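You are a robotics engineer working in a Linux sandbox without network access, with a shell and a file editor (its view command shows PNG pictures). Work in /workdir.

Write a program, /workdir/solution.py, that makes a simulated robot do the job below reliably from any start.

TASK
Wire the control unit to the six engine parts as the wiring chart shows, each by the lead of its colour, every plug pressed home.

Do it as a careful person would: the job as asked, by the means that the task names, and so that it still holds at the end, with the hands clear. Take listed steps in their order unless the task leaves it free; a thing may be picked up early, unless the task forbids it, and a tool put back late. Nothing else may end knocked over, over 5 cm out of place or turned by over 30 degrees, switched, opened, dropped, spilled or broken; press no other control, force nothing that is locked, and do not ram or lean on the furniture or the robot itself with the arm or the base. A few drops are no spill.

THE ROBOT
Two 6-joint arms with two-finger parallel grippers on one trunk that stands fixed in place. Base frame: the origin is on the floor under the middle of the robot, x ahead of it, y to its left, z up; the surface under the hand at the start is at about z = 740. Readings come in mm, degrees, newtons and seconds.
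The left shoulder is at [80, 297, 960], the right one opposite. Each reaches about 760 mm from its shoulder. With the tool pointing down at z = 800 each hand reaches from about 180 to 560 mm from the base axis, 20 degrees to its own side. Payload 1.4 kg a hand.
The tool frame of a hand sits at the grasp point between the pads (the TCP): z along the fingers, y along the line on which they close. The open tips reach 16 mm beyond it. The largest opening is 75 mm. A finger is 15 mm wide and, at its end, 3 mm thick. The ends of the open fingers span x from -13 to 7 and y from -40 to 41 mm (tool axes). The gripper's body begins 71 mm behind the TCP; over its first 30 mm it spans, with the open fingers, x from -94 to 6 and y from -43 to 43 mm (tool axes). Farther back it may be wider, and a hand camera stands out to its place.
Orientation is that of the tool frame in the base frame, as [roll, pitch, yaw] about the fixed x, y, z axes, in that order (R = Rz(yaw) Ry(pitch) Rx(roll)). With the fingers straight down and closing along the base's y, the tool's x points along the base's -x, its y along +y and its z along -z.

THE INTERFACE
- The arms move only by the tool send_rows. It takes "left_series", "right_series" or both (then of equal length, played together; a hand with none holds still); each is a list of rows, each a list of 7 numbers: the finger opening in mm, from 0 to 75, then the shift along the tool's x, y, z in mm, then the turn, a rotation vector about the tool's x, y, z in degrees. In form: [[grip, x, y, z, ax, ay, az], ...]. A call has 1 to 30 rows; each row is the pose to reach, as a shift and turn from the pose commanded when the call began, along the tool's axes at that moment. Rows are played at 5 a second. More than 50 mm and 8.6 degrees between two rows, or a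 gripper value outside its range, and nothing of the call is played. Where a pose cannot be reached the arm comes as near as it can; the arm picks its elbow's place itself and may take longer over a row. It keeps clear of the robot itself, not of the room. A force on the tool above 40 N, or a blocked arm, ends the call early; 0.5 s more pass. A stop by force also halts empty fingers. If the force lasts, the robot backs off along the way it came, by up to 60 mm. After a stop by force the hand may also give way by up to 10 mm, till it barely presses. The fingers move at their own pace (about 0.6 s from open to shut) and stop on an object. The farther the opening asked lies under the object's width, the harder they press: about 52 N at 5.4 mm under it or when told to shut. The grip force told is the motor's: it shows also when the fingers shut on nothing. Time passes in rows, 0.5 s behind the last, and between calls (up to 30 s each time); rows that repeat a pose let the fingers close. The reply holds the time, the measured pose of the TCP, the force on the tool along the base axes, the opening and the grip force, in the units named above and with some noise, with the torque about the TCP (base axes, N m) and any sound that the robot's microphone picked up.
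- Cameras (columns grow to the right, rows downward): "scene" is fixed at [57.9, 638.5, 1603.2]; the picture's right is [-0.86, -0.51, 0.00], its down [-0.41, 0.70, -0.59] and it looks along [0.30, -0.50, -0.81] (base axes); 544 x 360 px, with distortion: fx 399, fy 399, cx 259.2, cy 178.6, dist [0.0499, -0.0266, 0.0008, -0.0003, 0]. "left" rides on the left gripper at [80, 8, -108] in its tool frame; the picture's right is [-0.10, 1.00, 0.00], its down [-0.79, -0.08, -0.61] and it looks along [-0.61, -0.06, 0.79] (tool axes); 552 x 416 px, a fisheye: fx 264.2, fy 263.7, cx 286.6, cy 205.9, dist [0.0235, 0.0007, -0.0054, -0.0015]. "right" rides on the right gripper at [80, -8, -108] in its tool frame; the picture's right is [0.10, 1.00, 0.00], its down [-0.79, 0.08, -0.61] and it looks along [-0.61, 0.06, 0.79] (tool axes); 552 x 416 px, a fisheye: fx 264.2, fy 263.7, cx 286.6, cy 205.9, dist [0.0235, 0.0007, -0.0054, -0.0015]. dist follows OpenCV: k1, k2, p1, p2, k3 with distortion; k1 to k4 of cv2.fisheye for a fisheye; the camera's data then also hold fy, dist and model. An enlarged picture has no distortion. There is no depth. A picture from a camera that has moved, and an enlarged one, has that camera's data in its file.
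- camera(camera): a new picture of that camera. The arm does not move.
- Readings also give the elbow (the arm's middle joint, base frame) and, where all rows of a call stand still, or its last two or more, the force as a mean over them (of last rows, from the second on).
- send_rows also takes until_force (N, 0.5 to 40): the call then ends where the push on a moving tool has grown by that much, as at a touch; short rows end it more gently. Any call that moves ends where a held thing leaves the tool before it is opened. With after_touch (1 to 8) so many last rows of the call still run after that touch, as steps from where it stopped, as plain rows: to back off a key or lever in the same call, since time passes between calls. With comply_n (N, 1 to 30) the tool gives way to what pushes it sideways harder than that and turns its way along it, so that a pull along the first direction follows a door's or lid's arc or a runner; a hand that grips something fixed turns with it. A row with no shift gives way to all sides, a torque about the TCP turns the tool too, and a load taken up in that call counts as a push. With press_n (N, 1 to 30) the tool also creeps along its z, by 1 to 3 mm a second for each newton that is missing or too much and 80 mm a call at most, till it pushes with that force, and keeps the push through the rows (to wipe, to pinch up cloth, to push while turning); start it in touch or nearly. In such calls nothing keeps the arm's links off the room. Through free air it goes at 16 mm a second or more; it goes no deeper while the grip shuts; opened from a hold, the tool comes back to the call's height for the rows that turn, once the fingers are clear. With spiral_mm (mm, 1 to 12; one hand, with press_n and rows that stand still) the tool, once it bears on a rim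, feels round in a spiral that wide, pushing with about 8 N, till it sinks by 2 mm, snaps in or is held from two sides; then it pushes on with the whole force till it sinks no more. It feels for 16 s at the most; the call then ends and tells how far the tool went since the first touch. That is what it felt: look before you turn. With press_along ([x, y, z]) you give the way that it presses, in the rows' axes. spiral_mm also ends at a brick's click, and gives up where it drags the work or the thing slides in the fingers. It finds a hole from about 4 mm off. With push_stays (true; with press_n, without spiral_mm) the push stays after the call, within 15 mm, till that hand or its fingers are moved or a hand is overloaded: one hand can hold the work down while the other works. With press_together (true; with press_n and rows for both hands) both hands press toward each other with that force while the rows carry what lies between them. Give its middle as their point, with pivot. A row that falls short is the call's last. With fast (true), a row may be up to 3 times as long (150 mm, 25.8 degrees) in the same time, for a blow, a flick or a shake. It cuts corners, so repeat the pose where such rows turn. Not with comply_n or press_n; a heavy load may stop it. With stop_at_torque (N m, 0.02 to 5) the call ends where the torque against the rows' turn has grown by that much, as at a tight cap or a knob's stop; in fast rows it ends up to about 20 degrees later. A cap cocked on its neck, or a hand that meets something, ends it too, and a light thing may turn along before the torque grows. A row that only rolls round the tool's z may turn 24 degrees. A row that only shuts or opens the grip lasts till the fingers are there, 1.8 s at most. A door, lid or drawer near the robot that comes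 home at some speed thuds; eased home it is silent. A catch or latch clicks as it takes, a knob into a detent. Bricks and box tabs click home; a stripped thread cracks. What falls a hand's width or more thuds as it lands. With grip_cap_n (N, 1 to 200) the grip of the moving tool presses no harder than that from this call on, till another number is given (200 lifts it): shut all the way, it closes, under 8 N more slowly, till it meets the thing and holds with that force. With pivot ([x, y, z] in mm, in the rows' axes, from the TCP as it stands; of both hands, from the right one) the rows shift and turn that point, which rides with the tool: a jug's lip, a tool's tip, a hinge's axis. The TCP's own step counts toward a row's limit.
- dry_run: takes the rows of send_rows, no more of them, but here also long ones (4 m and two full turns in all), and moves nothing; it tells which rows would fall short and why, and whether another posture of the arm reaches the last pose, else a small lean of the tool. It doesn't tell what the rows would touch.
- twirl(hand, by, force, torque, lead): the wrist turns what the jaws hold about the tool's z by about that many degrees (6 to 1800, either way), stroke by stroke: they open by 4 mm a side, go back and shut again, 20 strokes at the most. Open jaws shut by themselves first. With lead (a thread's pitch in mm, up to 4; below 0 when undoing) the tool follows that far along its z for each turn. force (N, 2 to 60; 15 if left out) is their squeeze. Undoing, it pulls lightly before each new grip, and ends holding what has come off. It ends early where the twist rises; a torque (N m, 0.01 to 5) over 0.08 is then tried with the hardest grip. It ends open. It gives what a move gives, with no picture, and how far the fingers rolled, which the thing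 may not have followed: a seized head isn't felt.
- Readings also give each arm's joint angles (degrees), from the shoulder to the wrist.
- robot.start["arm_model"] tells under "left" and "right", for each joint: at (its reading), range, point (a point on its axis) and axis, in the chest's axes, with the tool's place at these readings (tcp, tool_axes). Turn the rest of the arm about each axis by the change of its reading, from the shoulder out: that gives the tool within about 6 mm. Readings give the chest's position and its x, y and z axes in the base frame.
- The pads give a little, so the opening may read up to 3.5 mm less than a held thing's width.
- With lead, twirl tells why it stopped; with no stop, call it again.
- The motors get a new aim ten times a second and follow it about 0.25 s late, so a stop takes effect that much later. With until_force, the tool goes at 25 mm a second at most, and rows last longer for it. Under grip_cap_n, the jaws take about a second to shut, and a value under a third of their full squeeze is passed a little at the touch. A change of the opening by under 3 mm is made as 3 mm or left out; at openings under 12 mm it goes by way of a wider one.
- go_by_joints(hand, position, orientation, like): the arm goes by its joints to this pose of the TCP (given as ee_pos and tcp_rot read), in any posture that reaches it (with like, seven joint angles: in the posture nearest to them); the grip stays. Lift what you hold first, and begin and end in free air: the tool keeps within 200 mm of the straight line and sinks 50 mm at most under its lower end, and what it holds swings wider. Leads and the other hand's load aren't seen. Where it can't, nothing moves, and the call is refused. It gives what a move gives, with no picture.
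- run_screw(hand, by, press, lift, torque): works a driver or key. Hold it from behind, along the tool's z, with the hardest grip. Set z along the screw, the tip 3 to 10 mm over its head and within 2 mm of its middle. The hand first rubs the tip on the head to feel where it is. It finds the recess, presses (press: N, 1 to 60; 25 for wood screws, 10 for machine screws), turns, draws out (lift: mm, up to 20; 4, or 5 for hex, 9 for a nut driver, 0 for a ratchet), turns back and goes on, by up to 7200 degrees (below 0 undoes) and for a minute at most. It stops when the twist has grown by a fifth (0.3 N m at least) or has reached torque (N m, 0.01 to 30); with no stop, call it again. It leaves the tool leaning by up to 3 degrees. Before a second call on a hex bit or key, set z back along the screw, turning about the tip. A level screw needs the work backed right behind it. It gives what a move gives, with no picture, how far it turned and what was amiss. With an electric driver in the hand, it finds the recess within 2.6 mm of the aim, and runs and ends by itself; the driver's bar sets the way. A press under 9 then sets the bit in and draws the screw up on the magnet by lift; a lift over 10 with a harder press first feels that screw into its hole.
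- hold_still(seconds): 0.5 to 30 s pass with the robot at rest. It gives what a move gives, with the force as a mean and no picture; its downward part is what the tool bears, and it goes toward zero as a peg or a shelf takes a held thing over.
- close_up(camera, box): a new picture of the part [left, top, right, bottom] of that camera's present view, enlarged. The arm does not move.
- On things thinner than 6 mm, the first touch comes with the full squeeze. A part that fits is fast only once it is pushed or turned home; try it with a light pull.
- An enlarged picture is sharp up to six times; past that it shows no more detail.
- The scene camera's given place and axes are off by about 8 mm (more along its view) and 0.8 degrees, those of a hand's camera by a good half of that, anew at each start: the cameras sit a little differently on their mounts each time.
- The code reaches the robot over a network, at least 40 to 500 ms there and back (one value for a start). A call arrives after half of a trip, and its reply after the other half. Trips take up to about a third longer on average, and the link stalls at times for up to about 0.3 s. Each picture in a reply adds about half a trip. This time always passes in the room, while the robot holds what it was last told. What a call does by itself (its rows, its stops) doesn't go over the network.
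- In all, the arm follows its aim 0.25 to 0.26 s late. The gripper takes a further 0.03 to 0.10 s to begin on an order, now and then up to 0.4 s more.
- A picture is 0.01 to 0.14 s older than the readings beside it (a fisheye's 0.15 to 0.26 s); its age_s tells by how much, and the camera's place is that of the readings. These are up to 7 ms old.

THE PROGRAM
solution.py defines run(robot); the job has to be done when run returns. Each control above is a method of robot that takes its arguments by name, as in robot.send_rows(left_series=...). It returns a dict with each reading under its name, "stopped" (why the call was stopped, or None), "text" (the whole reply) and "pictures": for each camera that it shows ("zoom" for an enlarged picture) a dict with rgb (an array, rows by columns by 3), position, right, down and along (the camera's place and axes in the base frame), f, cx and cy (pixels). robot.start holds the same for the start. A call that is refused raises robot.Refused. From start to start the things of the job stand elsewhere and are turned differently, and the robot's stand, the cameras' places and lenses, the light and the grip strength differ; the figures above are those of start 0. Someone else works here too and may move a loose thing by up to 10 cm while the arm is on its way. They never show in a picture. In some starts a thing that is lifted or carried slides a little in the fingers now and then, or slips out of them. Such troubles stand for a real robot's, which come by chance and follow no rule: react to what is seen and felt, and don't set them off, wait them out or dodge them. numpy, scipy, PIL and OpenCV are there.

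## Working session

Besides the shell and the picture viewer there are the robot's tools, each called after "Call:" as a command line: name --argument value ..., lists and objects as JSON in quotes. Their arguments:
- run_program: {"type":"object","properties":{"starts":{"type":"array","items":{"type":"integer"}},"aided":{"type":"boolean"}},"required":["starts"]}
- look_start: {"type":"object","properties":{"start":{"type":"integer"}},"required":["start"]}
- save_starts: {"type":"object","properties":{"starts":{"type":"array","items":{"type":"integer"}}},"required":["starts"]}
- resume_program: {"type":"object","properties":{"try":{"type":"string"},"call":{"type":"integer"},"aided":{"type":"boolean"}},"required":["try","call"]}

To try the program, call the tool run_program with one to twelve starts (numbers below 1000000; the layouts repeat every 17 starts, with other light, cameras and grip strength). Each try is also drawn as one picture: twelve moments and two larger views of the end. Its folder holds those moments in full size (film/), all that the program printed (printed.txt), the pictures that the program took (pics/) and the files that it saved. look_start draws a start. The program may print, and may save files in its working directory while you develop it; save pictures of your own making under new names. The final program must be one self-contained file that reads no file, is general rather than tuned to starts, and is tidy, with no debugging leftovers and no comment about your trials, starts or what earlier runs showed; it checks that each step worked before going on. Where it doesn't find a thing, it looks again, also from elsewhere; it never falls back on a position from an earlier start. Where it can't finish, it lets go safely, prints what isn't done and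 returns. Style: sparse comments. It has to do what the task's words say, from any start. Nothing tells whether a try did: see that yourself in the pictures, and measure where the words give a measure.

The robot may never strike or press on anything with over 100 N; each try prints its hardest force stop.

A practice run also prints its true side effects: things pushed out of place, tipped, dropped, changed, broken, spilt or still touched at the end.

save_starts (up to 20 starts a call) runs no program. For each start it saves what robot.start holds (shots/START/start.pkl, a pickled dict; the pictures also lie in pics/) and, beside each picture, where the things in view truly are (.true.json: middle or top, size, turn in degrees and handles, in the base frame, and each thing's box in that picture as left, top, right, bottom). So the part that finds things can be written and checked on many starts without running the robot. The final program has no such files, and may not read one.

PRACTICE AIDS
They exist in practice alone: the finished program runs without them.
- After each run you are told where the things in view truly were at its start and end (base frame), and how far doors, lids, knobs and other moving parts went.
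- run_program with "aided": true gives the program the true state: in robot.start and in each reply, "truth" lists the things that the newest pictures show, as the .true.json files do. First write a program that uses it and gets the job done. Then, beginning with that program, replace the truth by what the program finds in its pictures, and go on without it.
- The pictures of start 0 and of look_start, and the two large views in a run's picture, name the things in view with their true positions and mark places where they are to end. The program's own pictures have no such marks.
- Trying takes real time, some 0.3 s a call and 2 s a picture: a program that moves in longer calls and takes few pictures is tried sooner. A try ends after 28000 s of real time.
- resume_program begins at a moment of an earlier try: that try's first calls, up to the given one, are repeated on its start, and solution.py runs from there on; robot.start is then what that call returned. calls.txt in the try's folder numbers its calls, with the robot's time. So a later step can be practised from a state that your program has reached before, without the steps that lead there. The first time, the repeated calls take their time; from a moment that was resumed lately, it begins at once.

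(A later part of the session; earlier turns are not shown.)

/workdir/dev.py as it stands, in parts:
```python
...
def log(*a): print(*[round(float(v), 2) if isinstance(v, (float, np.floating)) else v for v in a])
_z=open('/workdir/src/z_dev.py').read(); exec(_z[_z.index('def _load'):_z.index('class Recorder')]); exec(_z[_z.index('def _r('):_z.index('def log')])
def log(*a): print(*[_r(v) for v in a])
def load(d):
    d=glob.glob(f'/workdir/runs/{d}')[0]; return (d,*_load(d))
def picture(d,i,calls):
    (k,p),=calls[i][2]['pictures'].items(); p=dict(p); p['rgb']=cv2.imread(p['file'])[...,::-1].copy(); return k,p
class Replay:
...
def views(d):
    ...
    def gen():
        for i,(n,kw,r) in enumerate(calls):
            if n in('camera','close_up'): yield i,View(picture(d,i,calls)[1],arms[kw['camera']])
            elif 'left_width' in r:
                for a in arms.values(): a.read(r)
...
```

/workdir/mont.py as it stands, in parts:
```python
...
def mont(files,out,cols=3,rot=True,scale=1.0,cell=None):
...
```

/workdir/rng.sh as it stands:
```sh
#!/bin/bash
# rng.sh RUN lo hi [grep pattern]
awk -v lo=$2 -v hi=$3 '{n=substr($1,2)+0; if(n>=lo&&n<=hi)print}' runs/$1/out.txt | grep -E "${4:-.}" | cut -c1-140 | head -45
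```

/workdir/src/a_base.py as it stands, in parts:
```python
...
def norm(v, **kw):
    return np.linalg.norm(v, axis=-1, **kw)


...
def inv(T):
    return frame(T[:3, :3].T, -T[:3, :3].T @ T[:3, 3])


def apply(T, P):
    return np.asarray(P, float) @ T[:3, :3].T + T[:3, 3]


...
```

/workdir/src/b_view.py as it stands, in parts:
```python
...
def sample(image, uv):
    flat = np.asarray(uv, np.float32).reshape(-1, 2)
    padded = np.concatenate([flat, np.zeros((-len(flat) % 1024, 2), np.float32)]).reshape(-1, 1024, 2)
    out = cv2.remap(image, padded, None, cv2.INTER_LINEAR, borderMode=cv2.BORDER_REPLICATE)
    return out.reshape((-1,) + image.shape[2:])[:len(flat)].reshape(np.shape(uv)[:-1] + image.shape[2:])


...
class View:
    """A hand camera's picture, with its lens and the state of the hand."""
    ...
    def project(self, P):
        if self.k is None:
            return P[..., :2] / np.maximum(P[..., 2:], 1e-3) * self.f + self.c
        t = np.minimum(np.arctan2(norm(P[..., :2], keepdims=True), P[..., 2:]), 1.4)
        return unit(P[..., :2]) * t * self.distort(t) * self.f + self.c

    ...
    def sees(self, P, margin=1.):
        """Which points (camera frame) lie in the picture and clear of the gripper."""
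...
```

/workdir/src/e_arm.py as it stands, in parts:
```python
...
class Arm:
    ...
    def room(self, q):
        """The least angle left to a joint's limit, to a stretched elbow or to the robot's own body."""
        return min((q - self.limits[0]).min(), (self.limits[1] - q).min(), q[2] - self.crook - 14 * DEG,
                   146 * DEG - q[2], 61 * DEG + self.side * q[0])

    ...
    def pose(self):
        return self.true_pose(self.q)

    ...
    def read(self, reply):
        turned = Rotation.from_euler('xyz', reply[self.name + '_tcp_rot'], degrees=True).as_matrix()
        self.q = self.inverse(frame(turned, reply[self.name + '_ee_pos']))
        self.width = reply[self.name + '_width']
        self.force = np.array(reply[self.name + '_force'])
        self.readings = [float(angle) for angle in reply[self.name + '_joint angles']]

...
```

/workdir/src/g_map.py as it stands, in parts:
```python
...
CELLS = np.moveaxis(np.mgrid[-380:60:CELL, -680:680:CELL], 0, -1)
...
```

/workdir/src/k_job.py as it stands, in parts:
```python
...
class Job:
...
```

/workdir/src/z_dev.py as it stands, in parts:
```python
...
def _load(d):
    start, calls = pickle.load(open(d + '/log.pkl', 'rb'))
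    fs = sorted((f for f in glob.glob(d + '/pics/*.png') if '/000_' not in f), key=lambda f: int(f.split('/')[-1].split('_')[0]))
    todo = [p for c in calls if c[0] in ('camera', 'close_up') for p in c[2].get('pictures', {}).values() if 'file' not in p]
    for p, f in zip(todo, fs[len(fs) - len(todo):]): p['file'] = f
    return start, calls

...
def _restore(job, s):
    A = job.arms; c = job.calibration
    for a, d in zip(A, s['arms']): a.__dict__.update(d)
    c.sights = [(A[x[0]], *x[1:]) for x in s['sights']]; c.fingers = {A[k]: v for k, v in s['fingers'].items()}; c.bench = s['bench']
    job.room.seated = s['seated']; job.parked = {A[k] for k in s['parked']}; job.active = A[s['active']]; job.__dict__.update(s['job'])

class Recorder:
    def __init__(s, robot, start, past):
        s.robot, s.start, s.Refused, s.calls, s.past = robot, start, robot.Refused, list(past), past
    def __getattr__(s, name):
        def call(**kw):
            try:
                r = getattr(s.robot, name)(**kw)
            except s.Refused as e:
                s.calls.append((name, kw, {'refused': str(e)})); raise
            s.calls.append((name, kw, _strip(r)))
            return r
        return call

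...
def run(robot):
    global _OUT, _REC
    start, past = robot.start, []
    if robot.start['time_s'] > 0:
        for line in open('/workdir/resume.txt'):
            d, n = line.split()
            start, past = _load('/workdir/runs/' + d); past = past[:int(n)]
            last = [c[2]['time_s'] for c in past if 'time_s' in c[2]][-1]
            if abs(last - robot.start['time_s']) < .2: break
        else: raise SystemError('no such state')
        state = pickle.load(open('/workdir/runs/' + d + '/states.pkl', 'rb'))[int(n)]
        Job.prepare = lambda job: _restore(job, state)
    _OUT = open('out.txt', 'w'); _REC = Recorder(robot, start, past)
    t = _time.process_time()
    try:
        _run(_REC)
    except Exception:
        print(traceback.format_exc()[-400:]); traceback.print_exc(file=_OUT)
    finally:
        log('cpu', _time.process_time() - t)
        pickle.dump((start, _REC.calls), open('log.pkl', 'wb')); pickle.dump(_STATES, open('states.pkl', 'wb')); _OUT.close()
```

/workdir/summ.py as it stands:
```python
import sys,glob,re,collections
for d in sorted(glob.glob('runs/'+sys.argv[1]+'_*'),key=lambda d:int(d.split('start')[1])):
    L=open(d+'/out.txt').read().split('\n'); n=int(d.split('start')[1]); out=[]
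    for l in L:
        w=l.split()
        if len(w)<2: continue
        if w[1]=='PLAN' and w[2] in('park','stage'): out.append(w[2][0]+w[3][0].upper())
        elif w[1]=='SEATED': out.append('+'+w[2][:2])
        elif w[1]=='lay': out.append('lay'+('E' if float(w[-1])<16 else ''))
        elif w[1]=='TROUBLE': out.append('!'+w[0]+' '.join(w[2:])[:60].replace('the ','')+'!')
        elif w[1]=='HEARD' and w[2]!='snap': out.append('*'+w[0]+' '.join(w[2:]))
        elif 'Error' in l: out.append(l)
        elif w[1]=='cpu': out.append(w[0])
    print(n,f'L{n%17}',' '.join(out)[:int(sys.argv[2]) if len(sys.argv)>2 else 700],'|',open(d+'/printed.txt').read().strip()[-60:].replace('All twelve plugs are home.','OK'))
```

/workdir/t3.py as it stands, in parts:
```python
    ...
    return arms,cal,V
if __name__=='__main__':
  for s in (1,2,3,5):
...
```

Call:
run_program --starts '[20,21,22,23,24,25,26,27,28,29,30,31]'

```text
start 20: the program ran to its end; ended at 1611 s after 967 calls; force stops 0; side effects: none; picture: runs/027_start20/film.png
truly, at the start (base frame, mm): blue lead middle [426.0, -199.0, 743.0]; blue plug middle [422.0, -68.0, 747.0], turned -3.0 degrees; blue plug middle [459.0, -76.0, 747.0], turned -9.0 degrees; red lead middle [429.0, 94.0, 743.0]; red plug middle [411.0, 222.0, 747.0], turned -2.0 degrees; red plug middle [457.0, 221.0, 747.0], turned -2.0 degrees; yellow lead middle [359.0, -187.0, 744.0]; yellow plug middle [319.0, -60.0, 747.0], turned 11.0 degrees; yellow plug middle [363.0, -60.0, 747.0], turned 12.0 degrees; green lead middle [332.0, 506.0, 743.0]; green plug middle [305.0, 379.0, 747.0], turned 178.0 degrees; green plug middle [351.0, 377.0, 747.0], turned 178.0 degrees; orange lead middle [284.0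, 277.0, 743.0]; orange plug middle [310.0, 150.0, 747.0], turned -158.0 degrees; orange plug middle [353.0, 167.0, 747.0], turned -158.0 degrees; white lead middle [383.0, 439.0, 743.0]
truly, at the end (base frame, mm): blue lead middle [422.0, 324.0, 765.0]; blue plug middle [529.0, 240.0, 788.0], turned -90.0 degrees; blue plug middle [529.0, 406.0, 788.0], turned -90.0 degrees; red lead middle [458.0, 351.0, 762.0]; red plug middle [529.0, 200.0, 788.0], turned -90.0 degrees; red plug middle [529.0, 502.0, 787.0], turned -90.0 degrees; yellow lead middle [413.0, 63.0, 760.0]; yellow plug middle [529.0, 160.0, 788.0], turned -90.0 degrees; yellow plug middle [529.0, -36.0, 788.0], turned -91.0 degrees; green lead middle [414.0, 218.0, 761.0]; green plug middle [529.0, 120.0, 788.0], turned -90.0 degrees; green plug middle [529.0, 316.0, 788.0], turned -90.0 degrees; orange lead middle [431.0, -72.0, 765.0]; orange plug middle [529.0, -222.0, 788.0], turned -91.0 degrees; orange plug middle [529.0, 80.0, 788.0], turned -90.0 degrees; white lead middle [411.0, -24.0, 766.0]
All twelve plugs are home.

start 21: the program ran to its end; ended at 1373 s after 727 calls; force stops 0; side effects: none; picture: runs/027_start21/film.png
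truly, at the start (base frame, mm): blue lead middle [426.0, -293.0, 743.0]; blue plug middle [412.0, -164.0, 747.0], turned -4.0 degrees; blue plug middle [458.0, -167.0, 747.0], turned -4.0 degrees; red lead middle [426.0, -13.0, 743.0]; red plug middle [418.0, 117.0, 747.0], turned -7.0 degrees; red plug middle [464.0, 112.0, 747.0], turned -7.0 degrees; yellow lead middle [279.0, -256.0, 743.0]; yellow plug middle [297.0, -127.0, 747.0], turned -18.0 degrees; yellow plug middle [341.0, -141.0, 747.0], turned -18.0 degrees; green lead middle [353.0, 457.0, 743.0]; green plug middle [317.0, 332.0, 747.0], turned 174.0 degrees; green plug middle [362.0, 327.0, 747.0], turned 174.0 degrees; orange lead middle [293.0, 206.0, 743.0]; orange plug middle [295.0, 76.0, 747.0], turned -169.0 degrees; orange plug middle [340.0, 85.0, 747.0], turned -169.0 degrees; white lead middle [425.0, 379.0, 743.0]
truly, at the end (base frame, mm): blue lead middle [423.0, 275.0, 766.0]; blue plug middle [529.0, 190.0, 788.0], turned -90.0 degrees; blue plug middle [529.0, 356.0, 788.0], turned -90.0 degrees; red lead middle [442.0, 301.0, 776.0]; red plug middle [529.0, 150.0, 788.0], turned -90.0 degrees; red plug middle [529.0, 452.0, 788.0], turned -90.0 degrees; yellow lead middle [412.0, 11.0, 762.0]; yellow plug middle [529.0, 109.0, 788.0], turned -88.0 degrees; yellow plug middle [529.0, -86.0, 788.0], turned -90.0 degrees; green lead middle [413.0, 171.0, 761.0]; green plug middle [529.0, 70.0, 788.0], turned -90.0 degrees; green plug middle [529.0, 266.0, 788.0], turned -90.0 degrees; orange lead middle [431.0, -122.0, 763.0]; orange plug middle [529.0, -272.0, 788.0], turned -90.0 degrees; orange plug middle [529.0, 30.0, 788.0], turned -89.0 degrees; white lead middle [408.0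, -88.0, 765.0]
All twelve plugs are home.

start 22: the program ran to its end; ended at 1672 s after 898 calls; force stops 0; side effects: none; picture: runs/027_start22/film.png
truly, at the start (base frame, mm): blue lead middle [352.0, -324.0, 743.0]; blue plug middle [392.0, -201.0, 747.0], turned -27.0 degrees; blue plug middle [433.0, -222.0, 747.0], turned -27.0 degrees; red lead middle [408.0, -74.0, 743.0]; red plug middle [332.0, 32.0, 747.0], turned 26.0 degrees; red plug middle [373.0, 52.0, 747.0], turned 26.0 degrees; yellow lead middle [267.0, -322.0, 743.0]; yellow plug middle [264.0, -191.0, 747.0], turned -4.0 degrees; yellow plug middle [307.0, -200.0, 747.0], turned -14.0 degrees; green lead middle [260.0, 375.0, 743.0]; green plug middle [262.0, 245.0, 747.0], turned -169.0 degrees; green plug middle [307.0, 253.0, 747.0], turned -169.0 degrees; orange lead middle [304.0, 16.0, 743.0]; orange plug middle [299.0, -107.0, 747.0], turned 174.0 degrees; orange plug middle [345.0, -112.0, 747.0], turned 174.0 degrees; white lead middle [456.0, 274.0, 743.0]
truly, at the end (base frame, mm): blue lead middle [365.0, 242.0, 764.0]; blue plug middle [479.0, 306.0, 788.0], turned -90.0 degrees; blue plug middle [479.0, 140.0, 788.0], turned -90.0 degrees; red lead middle [391.0, 246.0, 767.0]; red plug middle [479.0, 402.0, 788.0], turned -88.0 degrees; red plug middle [479.0, 100.0, 788.0], turned -90.0 degrees; yellow lead middle [363.0, -35.0, 759.0]; yellow plug middle [479.0, 60.0, 788.0], turned -90.0 degrees; yellow plug middle [479.0, -136.0, 788.0], turned -90.0 degrees; green lead middle [364.0, 124.0, 760.0]; green plug middle [479.0, 20.0, 788.0], turned -90.0 degrees; green plug middle [479.0, 216.0, 788.0], turned -90.0 degrees; orange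 lead middle [406.0, -172.0, 769.0]; orange plug middle [479.0, -20.0, 787.0], turned -89.0 degrees; orange plug middle [479.0, -322.0, 788.0], turned -91.0 degrees; white lead middle [358.0, -141.0, 766.0]
All twelve plugs are home.

start 23: the program ran to its end; ended at 1730 s after 960 calls; force stops 0; side effects: none; picture: runs/027_start23/film.png
truly, at the start (base frame, mm): blue lead middle [388.0, -392.0, 743.0]; blue plug middle [431.0, -268.0, 747.0], turned -28.0 degrees; blue plug middle [469.0, -292.0, 747.0], turned -24.0 degrees; red lead middle [492.0, -120.0, 743.0]; red plug middle [414.0, -18.0, 747.0], turned 32.0 degrees; red plug middle [453.0, 6.0, 747.0], turned 32.0 degrees; yellow lead middle [364.0, -359.0, 746.0]; yellow plug middle [318.0, -234.0, 747.0], turned 8.0 degrees; yellow plug middle [367.0, -233.0, 747.0], turned 14.0 degrees; green lead middle [320.0, 284.0, 743.0]; green plug middle [282.0, 160.0, 747.0], turned 173.0 degrees; green plug middle [327.0, 155.0, 747.0], turned 173.0 degrees; orange lead middle [360.0, -16.0, 743.0]; orange plug middle [291.0, -125.0, 747.0], turned 154.0 degrees; orange plug middle [333.0, -145.0, 747.0], turned 154.0 degrees; white lead middle [524.0, 306.0, 743.0]
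truly, at the end (base frame, mm): blue lead middle [411.0, 178.0, 762.0]; blue plug middle [529.0, 256.0, 788.0], turned -90.0 degrees; blue plug middle [529.0, 90.0, 788.0], turned -90.0 degrees; red lead middle [457.0, 200.0, 770.0]; red plug middle [528.0, 51.0, 788.0], turned -94.0 degrees; red plug middle [529.0, 352.0, 788.0], turned -90.0 degrees; yellow lead middle [412.0, -85.0, 767.0]; yellow plug middle [529.0, 10.0, 789.0], turned -90.0 degrees; yellow plug middle [529.0, -186.0, 788.0], turned -90.0 degrees; green lead middle [415.0, 54.0, 766.0]; green plug middle [528.0, -30.0, 789.0], turned -91.0 degrees; green plug middle [529.0, 166.0, 788.0], turned -90.0 degrees; orange lead middle [430.0, -222.0, 764.0]; orange plug middle [529.0, -372.0, 788.0], turned -90.0 degrees; orange plug middle [529.0, -70.0, 788.0], turned -90.0 degrees; white lead middle [420.0, -189.0, 766.0]
All twelve plugs are home.

start 24: the program ran to its end; ended at 2084 s after 1271 calls; force stops 0; side effects: ec white lead a on the floor; ec white lead b on the floor; picture: runs/027_start24/film.png
truly, at the start (base frame, mm): blue lead middle [467.0, -323.0, 743.0]; blue plug middle [417.0, -205.0, 747.0], turned 17.0 degrees; blue plug middle [461.0, -192.0, 747.0], turned 17.0 degrees; red lead middle [405.0, 38.0, 743.0]; red plug middle [392.0, 167.0, 747.0], turned -4.0 degrees; red plug middle [438.0, 164.0, 747.0], turned -4.0 degrees; yellow lead middle [362.0, -194.0, 743.0]; yellow plug middle [277.0, -98.0, 747.0], turned 36.0 degrees; yellow plug middle [314.0, -71.0, 747.0], turned 36.0 degrees; green lead middle [284.0, 453.0, 746.0]; green plug middle [221.0, 334.0, 747.0], turned 163.0 degrees; green plug middle [276.0, 326.0, 747.0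], turned 164.0 degrees; orange lead middle [282.0, 198.0, 743.0]; orange plug middle [251.0, 83.0, 747.0], turned 163.0 degrees; orange plug middle [295.0, 70.0, 747.0], turned 163.0 degrees; white lead middle [280.0, 410.0, 743.0]
truly, at the end (base frame, mm): blue lead middle [388.0, 285.0, 770.0]; blue plug middle [479.0, 356.0, 788.0], turned -90.0 degrees; blue plug middle [479.0, 190.0, 788.0], turned -90.0 degrees; red lead middle [387.0, 311.0, 780.0]; red plug middle [479.0, 452.0, 789.0], turned -90.0 degrees; red plug middle [479.0, 150.0, 788.0], turned -90.0 degrees; yellow lead middle [363.0, 16.0, 764.0]; yellow plug middle [479.0, 110.0, 788.0], turned -89.0 degrees; yellow plug middle [479.0, -86.0, 788.0], turned -90.0 degrees; green lead middle [363.0, 169.0, 761.0]; green plug middle [479.0, 70.0, 788.0], turned -91.0 degrees; green plug middle [479.0, 266.0, 788.0], turned -90.0 degrees; orange lead middle [380.0, -125.0, 764.0]; orange plug middle [479.0, -272.0, 788.0], turned -90.0 degrees; orange plug middle [479.0, 30.0, 788.0], turned -90.0 degrees; white lead middle [55.0, 235.0, 41.0]
Not done: white plug in socket 6, white plug in socket COIL.

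start 25: the program ran to its end; ended at 1873 s after 970 calls; force stops 0; side effects: none; picture: runs/027_start25/film.png
truly, at the start (base frame, mm): blue lead middle [406.0, -219.0, 743.0]; blue plug middle [414.0, -89.0, 747.0], turned -14.0 degrees; blue plug middle [459.0, -100.0, 747.0], turned -14.0 degrees; red lead middle [338.0, 121.0, 743.0]; red plug middle [374.0, 246.0, 747.0], turned -25.0 degrees; red plug middle [416.0, 225.0, 747.0], turned -27.0 degrees; yellow lead middle [269.0, -250.0, 743.0]; yellow plug middle [256.0, -121.0, 747.0], turned -5.0 degrees; yellow plug middle [302.0, -124.0, 747.0], turned -5.0 degrees; green lead middle [230.0, 474.0, 743.0]; green plug middle [244.0, 344.0, 747.0], turned -164.0 degrees; green plug middle [288.0, 357.0, 747.0], turned -164.0 degrees; orange lead middle [334.0, 134.0, 743.0]; orange plug middle [262.0, 27.0, 747.0], turned 160.0 degrees; orange plug middle [304.0, 6.0, 747.0], turned 156.0 degrees; white lead middle [465.0, 481.0, 743.0]
truly, at the end (base frame, mm): blue lead middle [360.0, 320.0, 762.0]; blue plug middle [479.0, 406.0, 788.0], turned -90.0 degrees; blue plug middle [479.0, 240.0, 788.0], turned -90.0 degrees; red lead middle [379.0, 351.0, 767.0]; red plug middle [478.0, 501.0, 788.0], turned -87.0 degrees; red plug middle [479.0, 200.0, 788.0], turned -90.0 degrees; yellow lead middle [363.0, 62.0, 761.0]; yellow plug middle [479.0, 160.0, 788.0], turned -90.0 degrees; yellow plug middle [479.0, -36.0, 788.0], turned -91.0 degrees; green lead middle [362.0, 219.0, 763.0]; green plug middle [479.0, 120.0, 788.0], turned -90.0 degrees; green plug middle [479.0, 316.0, 788.0], turned -90.0 degrees; orange lead middle [391.0, -72.0, 772.0]; orange plug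 middle [479.0, 79.0, 788.0], turned 92.0 degrees; orange plug middle [479.0, -222.0, 788.0], turned 90.0 degrees; white lead middle [360.0, -45.0, 763.0]
All twelve plugs are home.

start 26: the program ran to its end; ended at 3011 s after 1518 calls; force stops 0; side effects: none; picture: runs/027_start26/film.png
truly, at the start (base frame, mm): blue lead middle [471.0, -254.0, 743.0]; blue plug middle [436.0, -134.0, 747.0], turned 16.0 degrees; blue plug middle [481.0, -122.0, 747.0], turned 16.0 degrees; red lead middle [450.0, 15.0, 743.0]; red plug middle [386.0, 126.0, 747.0], turned 24.0 degrees; red plug middle [428.0, 145.0, 747.0], turned 24.0 degrees; yellow lead middle [264.0, -300.0, 743.0]; yellow plug middle [248.0, -171.0, 747.0], turned -3.0 degrees; yellow plug middle [294.0, -174.0, 747.0], turned -3.0 degrees; green lead middle [294.0, 395.0, 744.0]; green plug middle [235.0, 292.0, 747.0], turned 169.0 degrees; green plug middle [277.0, 256.0, 747.0], turned 169.0 degrees; orange lead middle [345.0, 19.0, 743.0]; orange plug middle [287.0, -95.0, 747.0], turned 160.0 degrees; orange plug middle [330.0, -111.0, 747.0], turned 160.0 degrees; white lead middle [357.0, 398.0, 744.0]
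truly, at the end (base frame, mm): blue lead middle [369.0, 222.0, 758.0]; blue plug middle [444.0, 76.0, 753.0], turned -143.0 degrees; blue plug middle [420.0, 258.0, 753.0], turned -5.0 degrees; red lead middle [399.0, 250.0, 757.0]; red plug middle [479.0, 100.0, 787.0], turned -90.0 degrees; red plug middle [478.0, 402.0, 787.0], turned -89.0 degrees; yellow lead middle [362.0, -41.0, 761.0]; yellow plug middle [478.0, 59.0, 788.0], turned -86.0 degrees; yellow plug middle [479.0, -136.0, 788.0], turned -90.0 degrees; green lead middle [382.0, 108.0, 761.0]; green plug middle [479.0, 216.0, 787.0], turned -90.0 degrees; green plug middle [478.0, 21.0, 789.0], turned -92.0 degrees; orange lead middle [399.0, -174.0, 776.0]; orange plug middle [478.0, -21.0, 788.0], turned -88.0 degrees; orange plug middle [479.0, -322.0, 788.0], turned -90.0 degrees; white lead middle [371.0, -152.0, 775.0]
Not done: blue plug in socket AIR, blue plug in socket 1.

start 27: the program ran to its end; ended at 1277 s after 822 calls; force stops 1, the hardest at 40 N; side effects: none; picture: runs/027_start27/film.png
truly, at the start (base frame, mm): blue lead middle [377.0, -283.0, 746.0]; blue plug middle [414.0, -159.0, 751.0], turned -26.0 degrees; blue plug middle [444.0, -173.0, 747.0], turned -22.0 degrees; red lead middle [407.0, -4.0, 764.0]; red plug middle [399.0, 106.0, 747.0], turned -30.0 degrees; red plug middle [439.0, 83.0, 747.0], turned -30.0 degrees; yellow lead middle [397.0, -202.0, 743.0]; yellow plug middle [375.0, -74.0, 747.0], turned -4.0 degrees; yellow plug middle [422.0, -75.0, 747.0], turned -1.0 degrees; green lead middle [390.0, 431.0, 743.0]; green plug middle [319.0, 322.0, 747.0], turned 157.0 degrees; green plug middle [361.0, 304.0, 747.0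], turned 157.0 degrees; orange lead middle [363.0, 136.0, 743.0]; orange plug middle [304.0, 20.0, 747.0], turned 163.0 degrees; orange plug middle [348.0, 7.0, 747.0], turned 163.0 degrees; white lead middle [478.0, 424.0, 743.0]
truly, at the end (base frame, mm): blue lead middle [410.0, 274.0, 766.0]; blue plug middle [529.0, 356.0, 788.0], turned -90.0 degrees; blue plug middle [529.0, 190.0, 788.0], turned -90.0 degrees; red lead middle [440.0, 306.0, 774.0]; red plug middle [529.0, 452.0, 788.0], turned -90.0 degrees; red plug middle [529.0, 150.0, 788.0], turned -90.0 degrees; yellow lead middle [413.0, 9.0, 762.0]; yellow plug middle [529.0, 110.0, 788.0], turned -90.0 degrees; yellow plug middle [529.0, -86.0, 788.0], turned -90.0 degrees; green lead middle [411.0, 164.0, 771.0]; green plug middle [529.0, 70.0, 788.0], turned -90.0 degrees; green plug middle [529.0, 266.0, 788.0], turned -89.0 degrees; orange lead middle [430.0, -123.0, 763.0]; orange plug middle [529.0, -272.0, 788.0], turned -90.0 degrees; orange plug middle [529.0, 29.0, 788.0], turned -88.0 degrees; white lead middle [409.0, -89.0, 764.0]
All twelve plugs are home.

start 28: the program ran to its end; ended at 1456 s after 937 calls; force stops 0; side effects: none; picture: runs/027_start28/film.png
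truly, at the start (base frame, mm): blue lead middle [486.0, -127.0, 781.0]; blue plug middle [438.0, -32.0, 747.0], turned 29.0 degrees; blue plug middle [478.0, -10.0, 747.0], turned 29.0 degrees; red lead middle [387.0, -37.0, 743.0]; red plug middle [397.0, 93.0, 747.0], turned -14.0 degrees; red plug middle [442.0, 81.0, 747.0], turned -14.0 degrees; yellow lead middle [332.0, -221.0, 743.0]; yellow plug middle [259.0, -113.0, 747.0], turned 24.0 degrees; yellow plug middle [301.0, -94.0, 747.0], turned 24.0 degrees; green lead middle [313.0, 415.0, 743.0]; green plug middle [252.0, 300.0, 747.0], turned 162.0 degrees; green plug middle [296.0, 286.0, 747.0], turned 162.0 degrees; orange lead middle [270.0, 162.0, 743.0]; orange plug middle [263.0, 32.0, 747.0], turned -173.0 degrees; orange plug middle [308.0, 38.0, 747.0], turned -173.0 degrees; white lead middle [467.0, 362.0, 769.0]
truly, at the end (base frame, mm): blue lead middle [369.0, 280.0, 787.0]; blue plug middle [479.0, 190.0, 788.0], turned -90.0 degrees; blue plug middle [479.0, 355.0, 788.0], turned -88.0 degrees; red lead middle [382.0, 299.0, 761.0]; red plug middle [479.0, 452.0, 788.0], turned -90.0 degrees; red plug middle [479.0, 150.0, 788.0], turned -91.0 degrees; yellow lead middle [363.0, 13.0, 763.0]; yellow plug middle [479.0, 110.0, 788.0], turned -90.0 degrees; yellow plug middle [479.0, -86.0, 788.0], turned -90.0 degrees; green lead middle [363.0, 168.0, 761.0]; green plug middle [479.0, 70.0, 788.0], turned -90.0 degrees; orange lead middle [381.0, -117.0, 764.0]; orange plug middle [479.0, -272.0, 788.0], turned -90.0 degrees; orange plug middle [479.0, 30.0, 788.0], turned -90.0 degrees; white lead middle [360.0, -101.0, 782.0]; white plug middle [479.0, -168.0, 787.0], turned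 -90.0 degrees
All twelve plugs are home.

start 29: the program ran to its end; ended at 1224 s after 815 calls; force stops 0; side effects: none; picture: runs/027_start29/film.png
truly, at the start (base frame, mm): blue lead middle [459.0, -252.0, 743.0]; blue plug middle [480.0, -124.0, 747.0], turned -20.0 degrees; blue plug middle [523.0, -139.0, 747.0], turned -20.0 degrees; red lead middle [482.0, -54.0, 743.0]; red plug middle [486.0, 52.0, 747.0], turned 21.0 degrees; red plug middle [529.0, 68.0, 747.0], turned 21.0 degrees; yellow lead middle [370.0, -322.0, 743.0]; yellow plug middle [303.0, -211.0, 747.0], turned 21.0 degrees; yellow plug middle [346.0, -194.0, 747.0], turned 21.0 degrees; green lead middle [280.0, 345.0, 743.0]; green plug middle [297.0, 216.0, 747.0], turned -162.0 degrees; green plug middle [341.0, 230.0, 747.0], turned -162.0 degrees; orange lead middle [328.0, 116.0, 743.0]; orange plug middle [286.0, -5.0, 747.0], turned -170.0 degrees; orange plug middle [331.0, 3.0, 747.0], turned -170.0 degrees; white lead middle [481.0, 296.0, 743.0]
truly, at the end (base frame, mm): blue lead middle [408.0, 222.0, 765.0]; blue plug middle [528.0, 305.0, 788.0], turned -87.0 degrees; blue plug middle [529.0, 140.0, 788.0], turned -90.0 degrees; red lead middle [506.0, 271.0, 763.0]; red plug middle [529.0, 100.0, 788.0], turned -90.0 degrees; red plug middle [529.0, 402.0, 788.0], turned -90.0 degrees; yellow lead middle [413.0, -37.0, 762.0]; yellow plug middle [529.0, 60.0, 788.0], turned -90.0 degrees; yellow plug middle [529.0, -136.0, 787.0], turned -90.0 degrees; green lead middle [417.0, 110.0, 763.0]; green plug middle [529.0, 20.0, 788.0], turned -90.0 degrees; green plug middle [529.0, 216.0, 788.0], turned -90.0 degrees; orange lead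 middle [441.0, -162.0, 765.0]; orange plug middle [529.0, -322.0, 788.0], turned -90.0 degrees; orange plug middle [529.0, -20.0, 788.0], turned -90.0 degrees; white lead middle [409.0, -139.0, 761.0]
All twelve plugs are home.

start 30: the program ran to its end; ended at 3862 s after 2021 calls; force stops 0; side effects: none; picture: runs/027_start30/film.png
truly, at the start (base frame, mm): blue lead middle [450.0, -157.0, 743.0]; blue plug middle [403.0, -36.0, 747.0], turned 11.0 degrees; blue plug middle [448.0, -27.0, 747.0], turned 11.0 degrees; red lead middle [508.0, 73.0, 743.0]; red plug middle [459.0, 193.0, 747.0], turned 12.0 degrees; red plug middle [504.0, 203.0, 747.0], turned 12.0 degrees; yellow lead middle [313.0, -121.0, 743.0]; yellow plug middle [299.0, 8.0, 747.0], turned -4.0 degrees; yellow plug middle [345.0, 5.0, 747.0], turned -4.0 degrees; green lead middle [270.0, 525.0, 743.0]; green plug middle [290.0, 397.0, 747.0], turned -161.0 degrees; green plug middle [334.0, 412.0, 747.0], turned -161.0 degrees; orange lead middle [330.0, 321.0, 743.0]; orange plug middle [306.0, 222.0, 747.0], turned 173.0 degrees; orange plug middle [352.0, 216.0, 747.0], turned 173.0 degrees; white lead middle [520.0, 485.0, 743.0]
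truly, at the end (base frame, mm): blue lead middle [430.0, 377.0, 777.0]; blue plug middle [529.0, 290.0, 788.0], turned 90.0 degrees; blue plug middle [529.0, 456.0, 788.0], turned 90.0 degrees; red lead middle [432.0, 392.0, 771.0]; red plug middle [528.0, 552.0, 786.0], turned -89.0 degrees; red plug middle [528.0, 251.0, 789.0], turned -93.0 degrees; yellow lead middle [412.0, 112.0, 763.0]; yellow plug middle [529.0, 209.0, 788.0], turned -89.0 degrees; yellow plug middle [527.0, 15.0, 787.0], turned -93.0 degrees; green lead middle [414.0, 265.0, 773.0]; green plug middle [527.0, 172.0, 788.0], turned -98.0 degrees; green plug middle [528.0, 365.0, 789.0], turned -86.0 degrees; orange lead middle [465.0, 1.0, 775.0]; orange plug middle [528.0, 129.0, 788.0], turned 92.0 degrees; orange plug middle [529.0, -171.0, 788.0], turned -92.0 degrees; white lead middle [422.0, 8.0, 772.0]
Not done: white plug in socket 6.

start 31: the program ran to its end; ended at 1453 s after 878 calls; force stops 1, the hardest at 40 N; side effects: none; picture: runs/027_start31/film.png
truly, at the start (base frame, mm): blue lead middle [414.0, -264.0, 743.0]; blue plug middle [438.0, -136.0, 747.0], turned -20.0 degrees; blue plug middle [481.0, -152.0, 747.0], turned -20.0 degrees; red lead middle [457.0, 75.0, 743.0]; red plug middle [436.0, 203.0, 747.0], turned -1.0 degrees; red plug middle [482.0, 203.0, 747.0], turned -1.0 degrees; yellow lead middle [315.0, -166.0, 743.0]; yellow plug middle [320.0, -37.0, 747.0], turned -12.0 degrees; yellow plug middle [365.0, -46.0, 747.0], turned -12.0 degrees; green lead middle [239.0, 488.0, 743.0]; green plug middle [231.0, 358.0, 747.0], turned -173.0 degrees; green plug middle [277.0, 364.0, 747.0], turned -173.0 degrees;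 orange lead middle [293.0, 182.0, 743.0]; orange plug middle [234.0, 66.0, 747.0], turned 163.0 degrees; orange plug middle [278.0, 53.0, 747.0], turned 163.0 degrees; white lead middle [434.0, 409.0, 743.0]
truly, at the end (base frame, mm): blue lead middle [379.0, 318.0, 763.0]; blue plug middle [479.0, 240.0, 788.0], turned -90.0 degrees; blue plug middle [479.0, 406.0, 788.0], turned -90.0 degrees; red lead middle [397.0, 344.0, 769.0]; red plug middle [479.0, 200.0, 788.0], turned -90.0 degrees; red plug middle [479.0, 502.0, 788.0], turned -90.0 degrees; yellow lead middle [363.0, 65.0, 761.0]; yellow plug middle [479.0, 160.0, 788.0], turned -90.0 degrees; yellow plug middle [479.0, -36.0, 788.0], turned -90.0 degrees; green lead middle [364.0, 220.0, 760.0]; green plug middle [479.0, 120.0, 788.0], turned -90.0 degrees; green plug middle [479.0, 316.0, 788.0], turned -90.0 degrees; orange lead middle [383.0, -73.0, 765.0]; orange plug middle [479.0, 80.0, 788.0], turned 90.0 degrees; orange plug middle [479.0, -222.0, 788.0], turned 90.0 degrees; white lead middle [362.0, -49.0, 771.0]
All twelve plugs are home.
```

```bash
cd /workdir; python3 summ.py 027
```

```text
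20 L3 pW pW sR +PE layE layE ![217]left arm stopped short: stopped in row 9 (left hand): th! layE +2 sB +1 +AI pO sG +OX +4 pO sY +CR +3 sO +TH +5 sW sW ![843]white plug has moved! ![862]white plug is not held squarely! +6 +CO [967] | OK
21 L4 pW sR +2 +PE sB +1 +AI sG +OX +4 sY ![407]right arm stopped short: out of reach! +CR +3 sO +TH +5 sW +6 +CO [727] | OK
22 L5 pW sR +2 sR +PE sB +AI *[283]pop ![302]blue plug does not sit in fingers! lay ![318]audit: not home 2 None! +2 +1 pO sG ![449]left arm stopped short: out of reach! +OX +4 sY +CR +3 sO +TH +5 sW +CO ![810]fingers do not get down beside white plug! +6 ![867]audit 5 1.77! [898] | OK
23 L6 pW pO sR ![148]fingers do not get down beside red plug! +2 +PE pY sB +AI +1 sG +OX +4 sY +3 +CR pW sO ![687]orange plug does not go into socket THROTTLE! lay +5 +TH sW sW +CO +6 [960] | OK
24 L7 pG pW sR +PE +2 pO pO sB +1 +AI pW sG *[460]thud +OX +4 sY +CR +3 sO ![629]left arm stopped short: out of reach! sO sO ![705]left arm stopped short: out of reach! sO +TH +5 ![829]no loose white plug in sight! ![840]no loose white plug in sight! ![851]no loose white plug in sight! ![862]no loose white plug in sight! ![873]no loose white plug in sight! ![884]no loose white plug in sight! ![895]no loose white plug in sight! ![906]no loose white plug in sight! ![917]no loose white plug in sight! ![928]no loose white plug in sight! ![939]no loose white plug in sight! ![950]no loose white plug in sight! ![961]no loose white plug in sight! ![972]no loose white plug in sight! ![983]no loose white pl | Not done: white plug in socket 6, white plug in socket COIL.
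25 L8 pW pO *[86]thud ![86]left arm stopped short: stopped in row 5 (left hand): th! pO ![104]orange lead is no longer there! pR sR ![157]fingers did not get red cable alone! ![192]red plug does not sit in fingers! lay ![232]red plug is not held squarely! layE +2 sR +PE sB +AI +1 pO sG +OX +4 sY +CR +3 sO +TH +5 sW +6 ![898]white plug is not held squarely! +CO [970] | OK
26 L9 pG pO sR +2 +PE sB sB ![244]right arm stopped short: out of reach! sB +1 sB ![357]left arm stopped short: stopped in row 8 (left hand): th! ![363]blue plug is no longer there! sB ![381]blue lead is no longer there! ![389]left arm stopped short: stopped in row 7 (left hand): th! sB ![408]blue lead is no longer there! ![416]left arm stopped short: stopped in row 8 (left hand): th! sB ![435]blue lead is no longer there! ![440]blue plug is no longer there! sB ![457]blue lead is no longer there! ![462]blue plug is no longer there! sB ![479]blue lead is no longer there! pW sG +OX +4 sY +CR +3 sO +TH +5 sW +6 sW *[934]thud sW ![966]white lead is no longer there! +CO ![1032]blue plug is no longer th | Not done: blue plug in socket AIR, blue plug in socket 1.
27 L10 pW pG pO sR +2 +PE sB +AI +1 sG +OX +4 sY +CR +3 sO +5 +TH sW +6 ![749]right arm stopped short: stopped in row 3 (right hand): ! +CO [822] | OK
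28 L11 pW pW pG sR +2 +PE ![243]no way to move blue lead! ![258]no way to move blue lead! ![274]no way to move blue lead! ![290]no way to move blue lead! ![306]no way to move blue lead! ![322]no way to move blue lead! lay +1 ![400]blue plug has moved! sB +AI sG +OX +4 sY +CR +3 sO +TH +5 sW +6 +CO [937] | OK
29 L12 pW sR sR +2 +PE pO sB +1 +AI sG ![366]left arm stopped short: out of reach! +4 ![420]green plug is not held squarely! +OX sY +CR +3 sO +5 +TH sW +6 +CO [815] | OK
30 L13 pW ![54]white lead slipped out of fingers! pO sR ![107]red lead slipped out of fingers! +PE +2 pO sB +1 +AI sG +OX +4 sY +CR +3 sO +TH ![623]fingers do not get down beside orange plug! sO ![653]orange lead is caught! ![681]no room for hand at orange plug! sO sO sO lay ![843]orange plug has moved! +5 ![917]no way to move white lead! ![933]no way to move white lead! ![949]no way to move white lead! ![965]no way to move white lead! ![981]no way to move white lead! ![997]no way to move white lead! layE lay +6 ![1124]white lead is caught! lay *[1127]pop *[1128]pop ![1139]audit THROTTLE 2.52! ![1172]audit: not home 1 None! ![1180]audit: not home AIR None! sB *[1201]pop ![1201]fingers did not get b | Not done: white plug in socket 6.
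31 L14 pW pO pW *[123]thud sR +PE +2 sB +1 +AI pW pO sG +OX +4 sY +CR +3 sO +5 +TH sW +CO ![804]right arm stopped short: stopped in row 1 (right hand): ! +6 [878] | OK
```

```bash
cd /workdir && ./rng.sh 027_start24 30 480 "PLAN|lag|pinch|HEARD|over|blockers" ; cat > maps.py <<'E'
"""maps.py RUN lo hi: every survey (wide pictures in a row of overviews) as a picture strip"""
from dev import *
import copy
_z=open('/workdir/src/z_dev.py').read(); exec(_z[_z.index('_ARM ='):_z.index('class Recorder')])
def at(d,n=10**9):
    """job in the saved state at or before call n, and a generator of views"""
    rb=Replay(d); job=Job(rb); S=pickle.load(open(rb.d+'/states.pkl','rb')); k=max(k for k in S if k<=n); _restore(job,S[k]); rb.i=k
    def gen(want):
        for i,(n,kw,r) in enumerate(rb.calls):
            if n in('camera','close_up'):
                if i in want: yield i,View(picture(rb.d,i,rb.calls)[1],job.arms[kw['camera']=='right'])
            elif 'left_width' in r:
                for a in job.arms: a.read(r)
    return job,gen,rb
if __name__=='__main__':
  ims=[]
  for d,lo,hi in zip(*[iter(sys.argv[1:])]*3):
    job,gen,rb=at(d); calls=rb.calls
    idx=[i for i,c in enumerate(calls) if c[0]=='camera' and max(int(lo),26)<=i<=int(hi) and c[1]['camera']!='scene']
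    rgb=None; last=-9
    def flush():
        if rgb is not None:
            o=np.clip(rgb,0,255).astype(np.uint8)[28:205,20:660,::-1][::-1,::-1].copy(); o=cv2.resize(o,None,fx=1.2,fy=1.2); cv2.putText(o,f'{d[-2:]} {last}',(3,14),0,.5,(0,255,255),1); ims.append(o)
    for i,v in gen(idx):
        if v.arm.pose[2,3]<930 or v.width<60: continue
        if i-last>4: flush(); rgb=np.zeros((*CELLS.shape[:2],3),np.float32); rng=np.full(CELLS.shape[:2],700.)
        last=i
        P=apply(inv(v.pose)@job.room.bench,np.dstack([CELLS,np.full(CELLS.shape[:2],-44.7)])); ok=norm(P)<rng; ok[ok]=v.sees(P[ok],4.)
        rgb[ok]=sample(v.rgb,v.project(P))[ok]; rng[ok]=norm(P)[ok]
    flush()
  mont(ims,'v/m.png',2,rot=False)
E
python3 maps.py 027_start24 26 480
```

```text
[37] blockers ((0.04 green) (0.15 orange) (0.24 white))
[37] over green white 13 12.87
[37] PLAN park green left [-184.42  456.52] ([-55. 385.] 140.0 225.0 0.0 1.09)
[45] pinch 2.8 [0.55 1.55 0.87]
[72] blockers ((0.05 green) (0.14 orange) (0.25 white))
[72] PLAN park white left [-254.21  406.48] ([-235.  355.] 50.0 235.0 0.5 5.49)
[80] pinch 2.8 [0.79 2.03 1.42]
[105] blockers ((0.04 green) (0.14 orange) (0.02 white))
[105] PLAN stage red red left [ -98.31 -147.28] ([-70.  85.] 100.0 225.0 0.0 2.79)
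[113] pinch 3.1 [ 0.79 -0.81  0.39]
[129] PLAN red [-127.23  307.57] 95.72 left (31 False 0) PEDAL 5.27
[164] HEARD snap
[169] PLAN red [-43.93 316.26] 30.51 left (31 False 0) 2 0.87
[202] HEARD snap
[215] blockers ((0.26 orange))
[215] PLAN park orange left [-206.46  197.18] ([-235.  310.] -90.0 225.0 0.4 4.61)
[223] pinch 2.4 [-0.18 -0.81  1.45]
[243] blockers ((0.33 orange))
[243] PLAN park orange left [-229.94  308.46] ([-265.  445.] -40.0 225.0 0.4 5.75)
[251] pinch 2.1 [1.76 1.04 1.83]
[272] blockers ((0.01 orange))
[272] PLAN stage blue blue right [ -22.51 -510.85] ([-250. -200.] 50.0 225.0 0.0 7.04)
[279] pinch 3.1 [-0.34  0.45 -0.79]
[297] PLAN blue [-107.85  -56.25] 61.04 left (31 False 0) 1 1.92
[328] HEARD snap
[333] PLAN blue [-83.36   4.62] -67.01 left (31 False 10) AIR 1.92
[363] HEARD snap
[376] blockers ()
[376] over white green 11 10.78
[376] over orange white 6 0.29
[376] PLAN park white left [-193.37  364.6 ] ([-250.   25.] 80.0 270.0 2.25 2.01)
[384] pinch 2.8 [-0.68  1.34  1.37]
[409] blockers ((0.0 white))
[409] PLAN stage green green left [-40.45 410.07] ([-190.  145.] -70.0 250.0 1.43 2.64)
[417] pinch 2.4 [-1.54 -0.51  0.22]
[439] PLAN green [-121.32  -57.87] -84.13 left (31 False 0) OXYGEN 2.45
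[460] HEARD thud
[472] HEARD snap
[477] PLAN green [-151.96  -22.8 ] -59.92 left (31 False 0) 4 1.04
```

View /workdir/v/m.png

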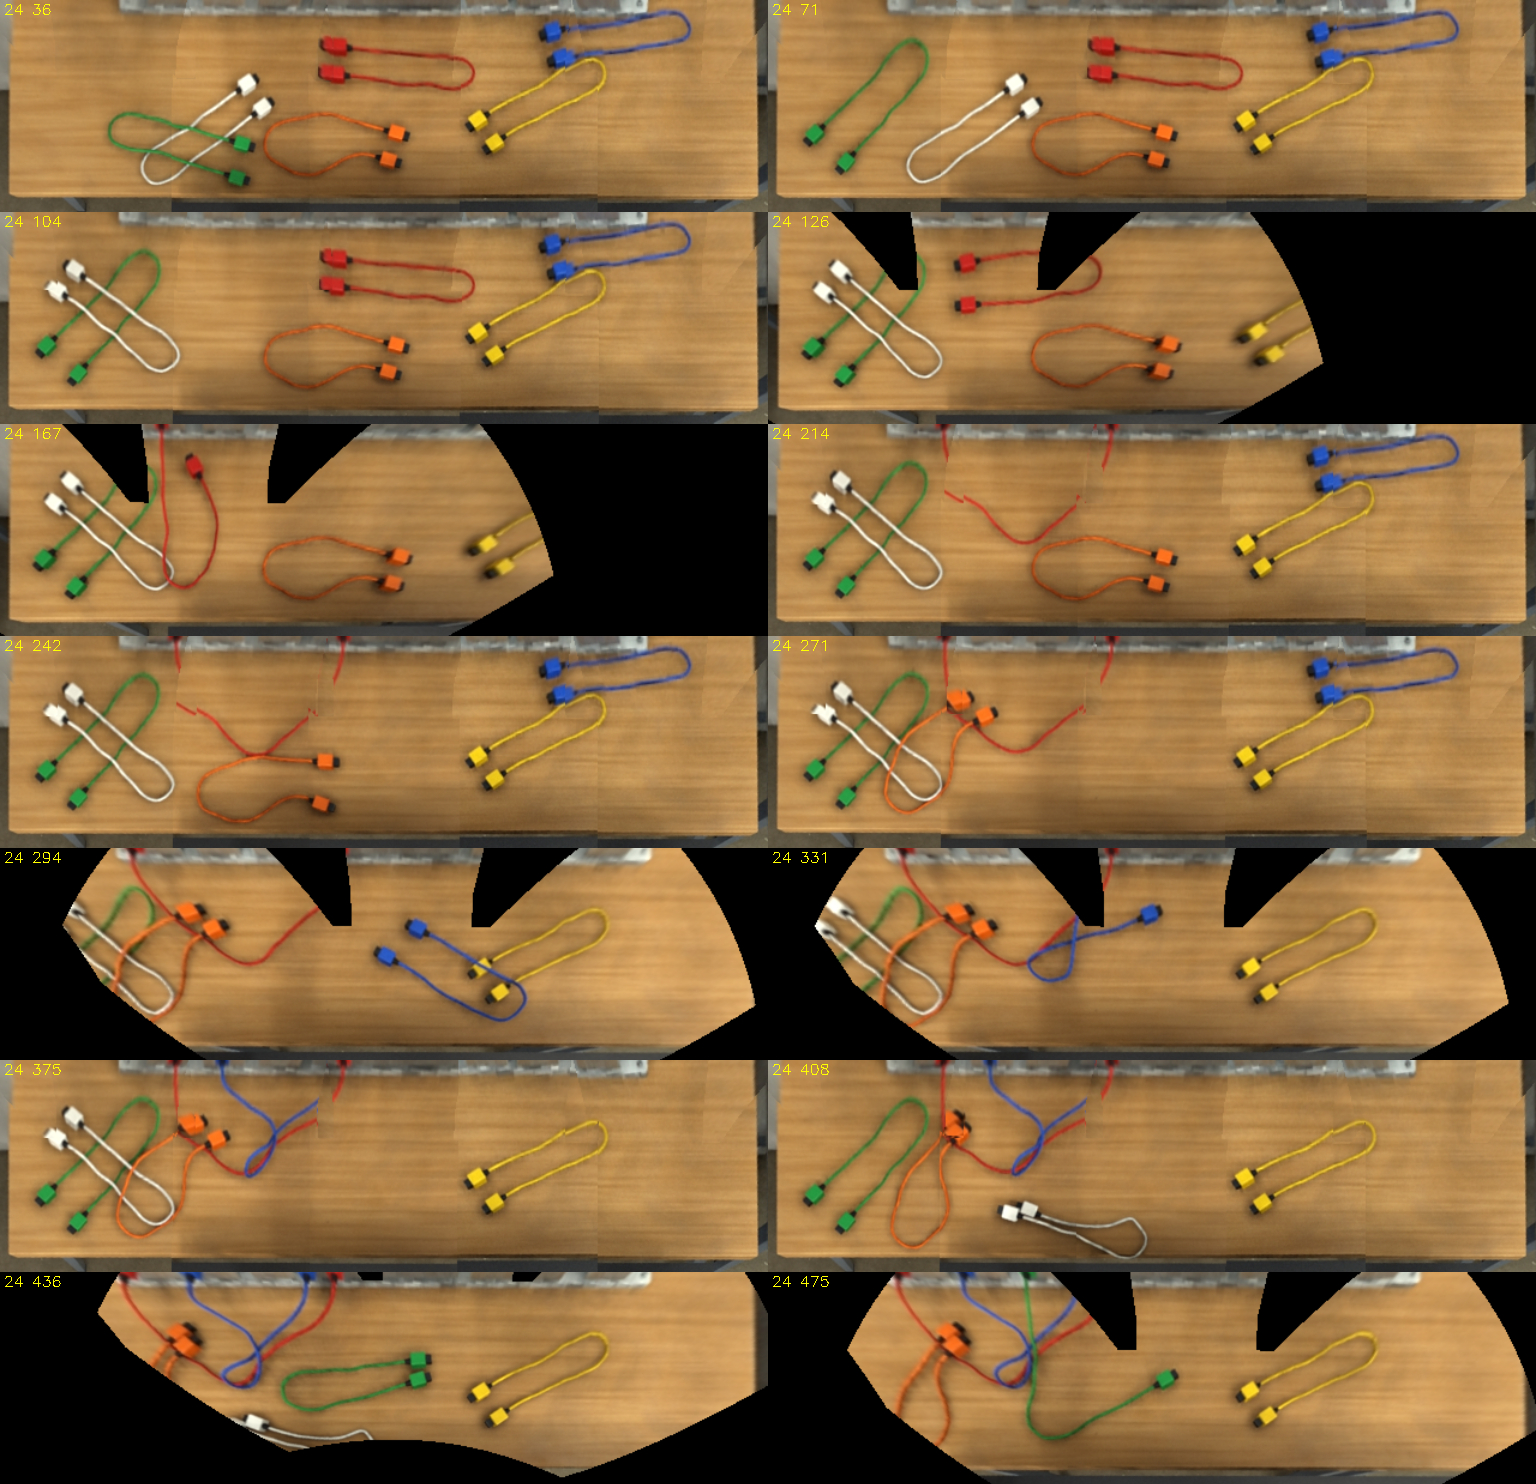

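```bash
cd /workdir && ./rng.sh 027_start26 190 400 "PLAN|lag|pinch|HEARD|over|blockers|TROUBLE|inspect|best|recentre" ; python3 maps.py 027_start26 190 420
```

```text
[193] HEARD snap
[206] blockers ()
[206] PLAN stage blue blue right [ -26.13 -396.26] ([-250. -125.] 60.0 230.0 1.56 6.0)
[208] recentre 0.84 [2 5]
[213] pinch 1.9 [1.13 0.18 0.42]
[231] inspect blue 0.74 0.99 [329.16  42.11 744.68] [85.11  0.07  0.48]
[232] inspect blue 0.72 0.99 [275.68  55.7  746.9 ] [83.71 -0.28  1.09]
[232] best 12.08 None
[243] blockers ()
[243] PLAN stage blue blue right [-247.64 -172.65] ([-250. -170.] 60.0 270.0 2.25 8.19)
[244] TROUBLE the right arm stopped short: out of reach
[248] inspect blue 0.75 0.99 [326.54  43.99 748.14] [85.77 -0.95 -0.46]
[249] inspect blue 0.75 0.95 [274.93  57.34 747.41] [84.27 -1.44  0.46]
[249] best 12.13 None
[261] blockers ()
[261] PLAN stage blue blue right [-191.05 -173.92] ([-250. -155.] 60.0 285.0 3.0 8.11)
[263] recentre 0.82 [-2  3]
[268] pinch 2.7 [-0.46  0.95  2.72]
[284] inspect blue 0.68 0.91 [346.78  47.42 744.96] [51.44  1.05  0.39]
[285] inspect blue 0.73 0.99 [303.2   44.26 747.02] [74.94  0.4   0.34]
[285] best 4.0 1
[285] PLAN blue [-140.39   10.44] 51.44 left (31 False 0) 1 4.0
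[287] inspect blue 0.68 0.98 [346.11  49.73 747.96] [51.43  0.34 -0.57]
[290] inspect blue 0.72 0.96 [347.08  50.11 748.3 ] [51.53  0.39 -0.37]
[315] HEARD snap
[320] inspect blue 0.76 0.93 [282.13 190.62 752.4 ] [138.03   0.16 -20.79]
[320] best 16.83 None
[331] PLAN stage blue blue left [-140.11   68.32] ([-100.  190.] 100.0 100.0 0.5 2.38)
[334] recentre 0.86 [-6 -2]
[339] pinch 2.7 [-1.37 -0.52  2.48]
[352] inspect blue 0.51 0.73 [397.23 325.24 748.79] [111.79  -0.23  -1.43]
[352] best 6.33 AIR
[352] PLAN blue [-90.73 288.38] 111.79 left (12 False 0) AIR 6.33
[354] inspect blue 0.25 0.44 [388.88 327.68 754.19] [ 87.9   27.76 -72.68]
[357] TROUBLE the left arm stopped short: stopped in row 8 (left hand): the arm was blocked (forearm on something outside); the commanded po
[361] inspect blue 0.51 0.66 [397.96 324.62 748.41] [113.81  -2.31  -2.98]
[361] best 10.43 AIR
[361] PLAN blue [-90.   287.75] 113.81 left (12 False 10) AIR 10.43
[363] inspect blue 0.04 0.25 [384.46 323.82 758.73] [102.74  30.21 -58.02]
[363] TROUBLE the blue plug is no longer there
[366] inspect blue 0.5 0.72 [397.06 325.09 748.43] [112.83  -2.02  -1.41]
[366] best 12.62 AIR
[378] PLAN stage blue blue left [-67.49 207.92] ([-190.  235.] 40.0 90.0 0.67 1.26)
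[381] recentre 0.0 [0 0]
[381] TROUBLE the blue lead is no longer there
```

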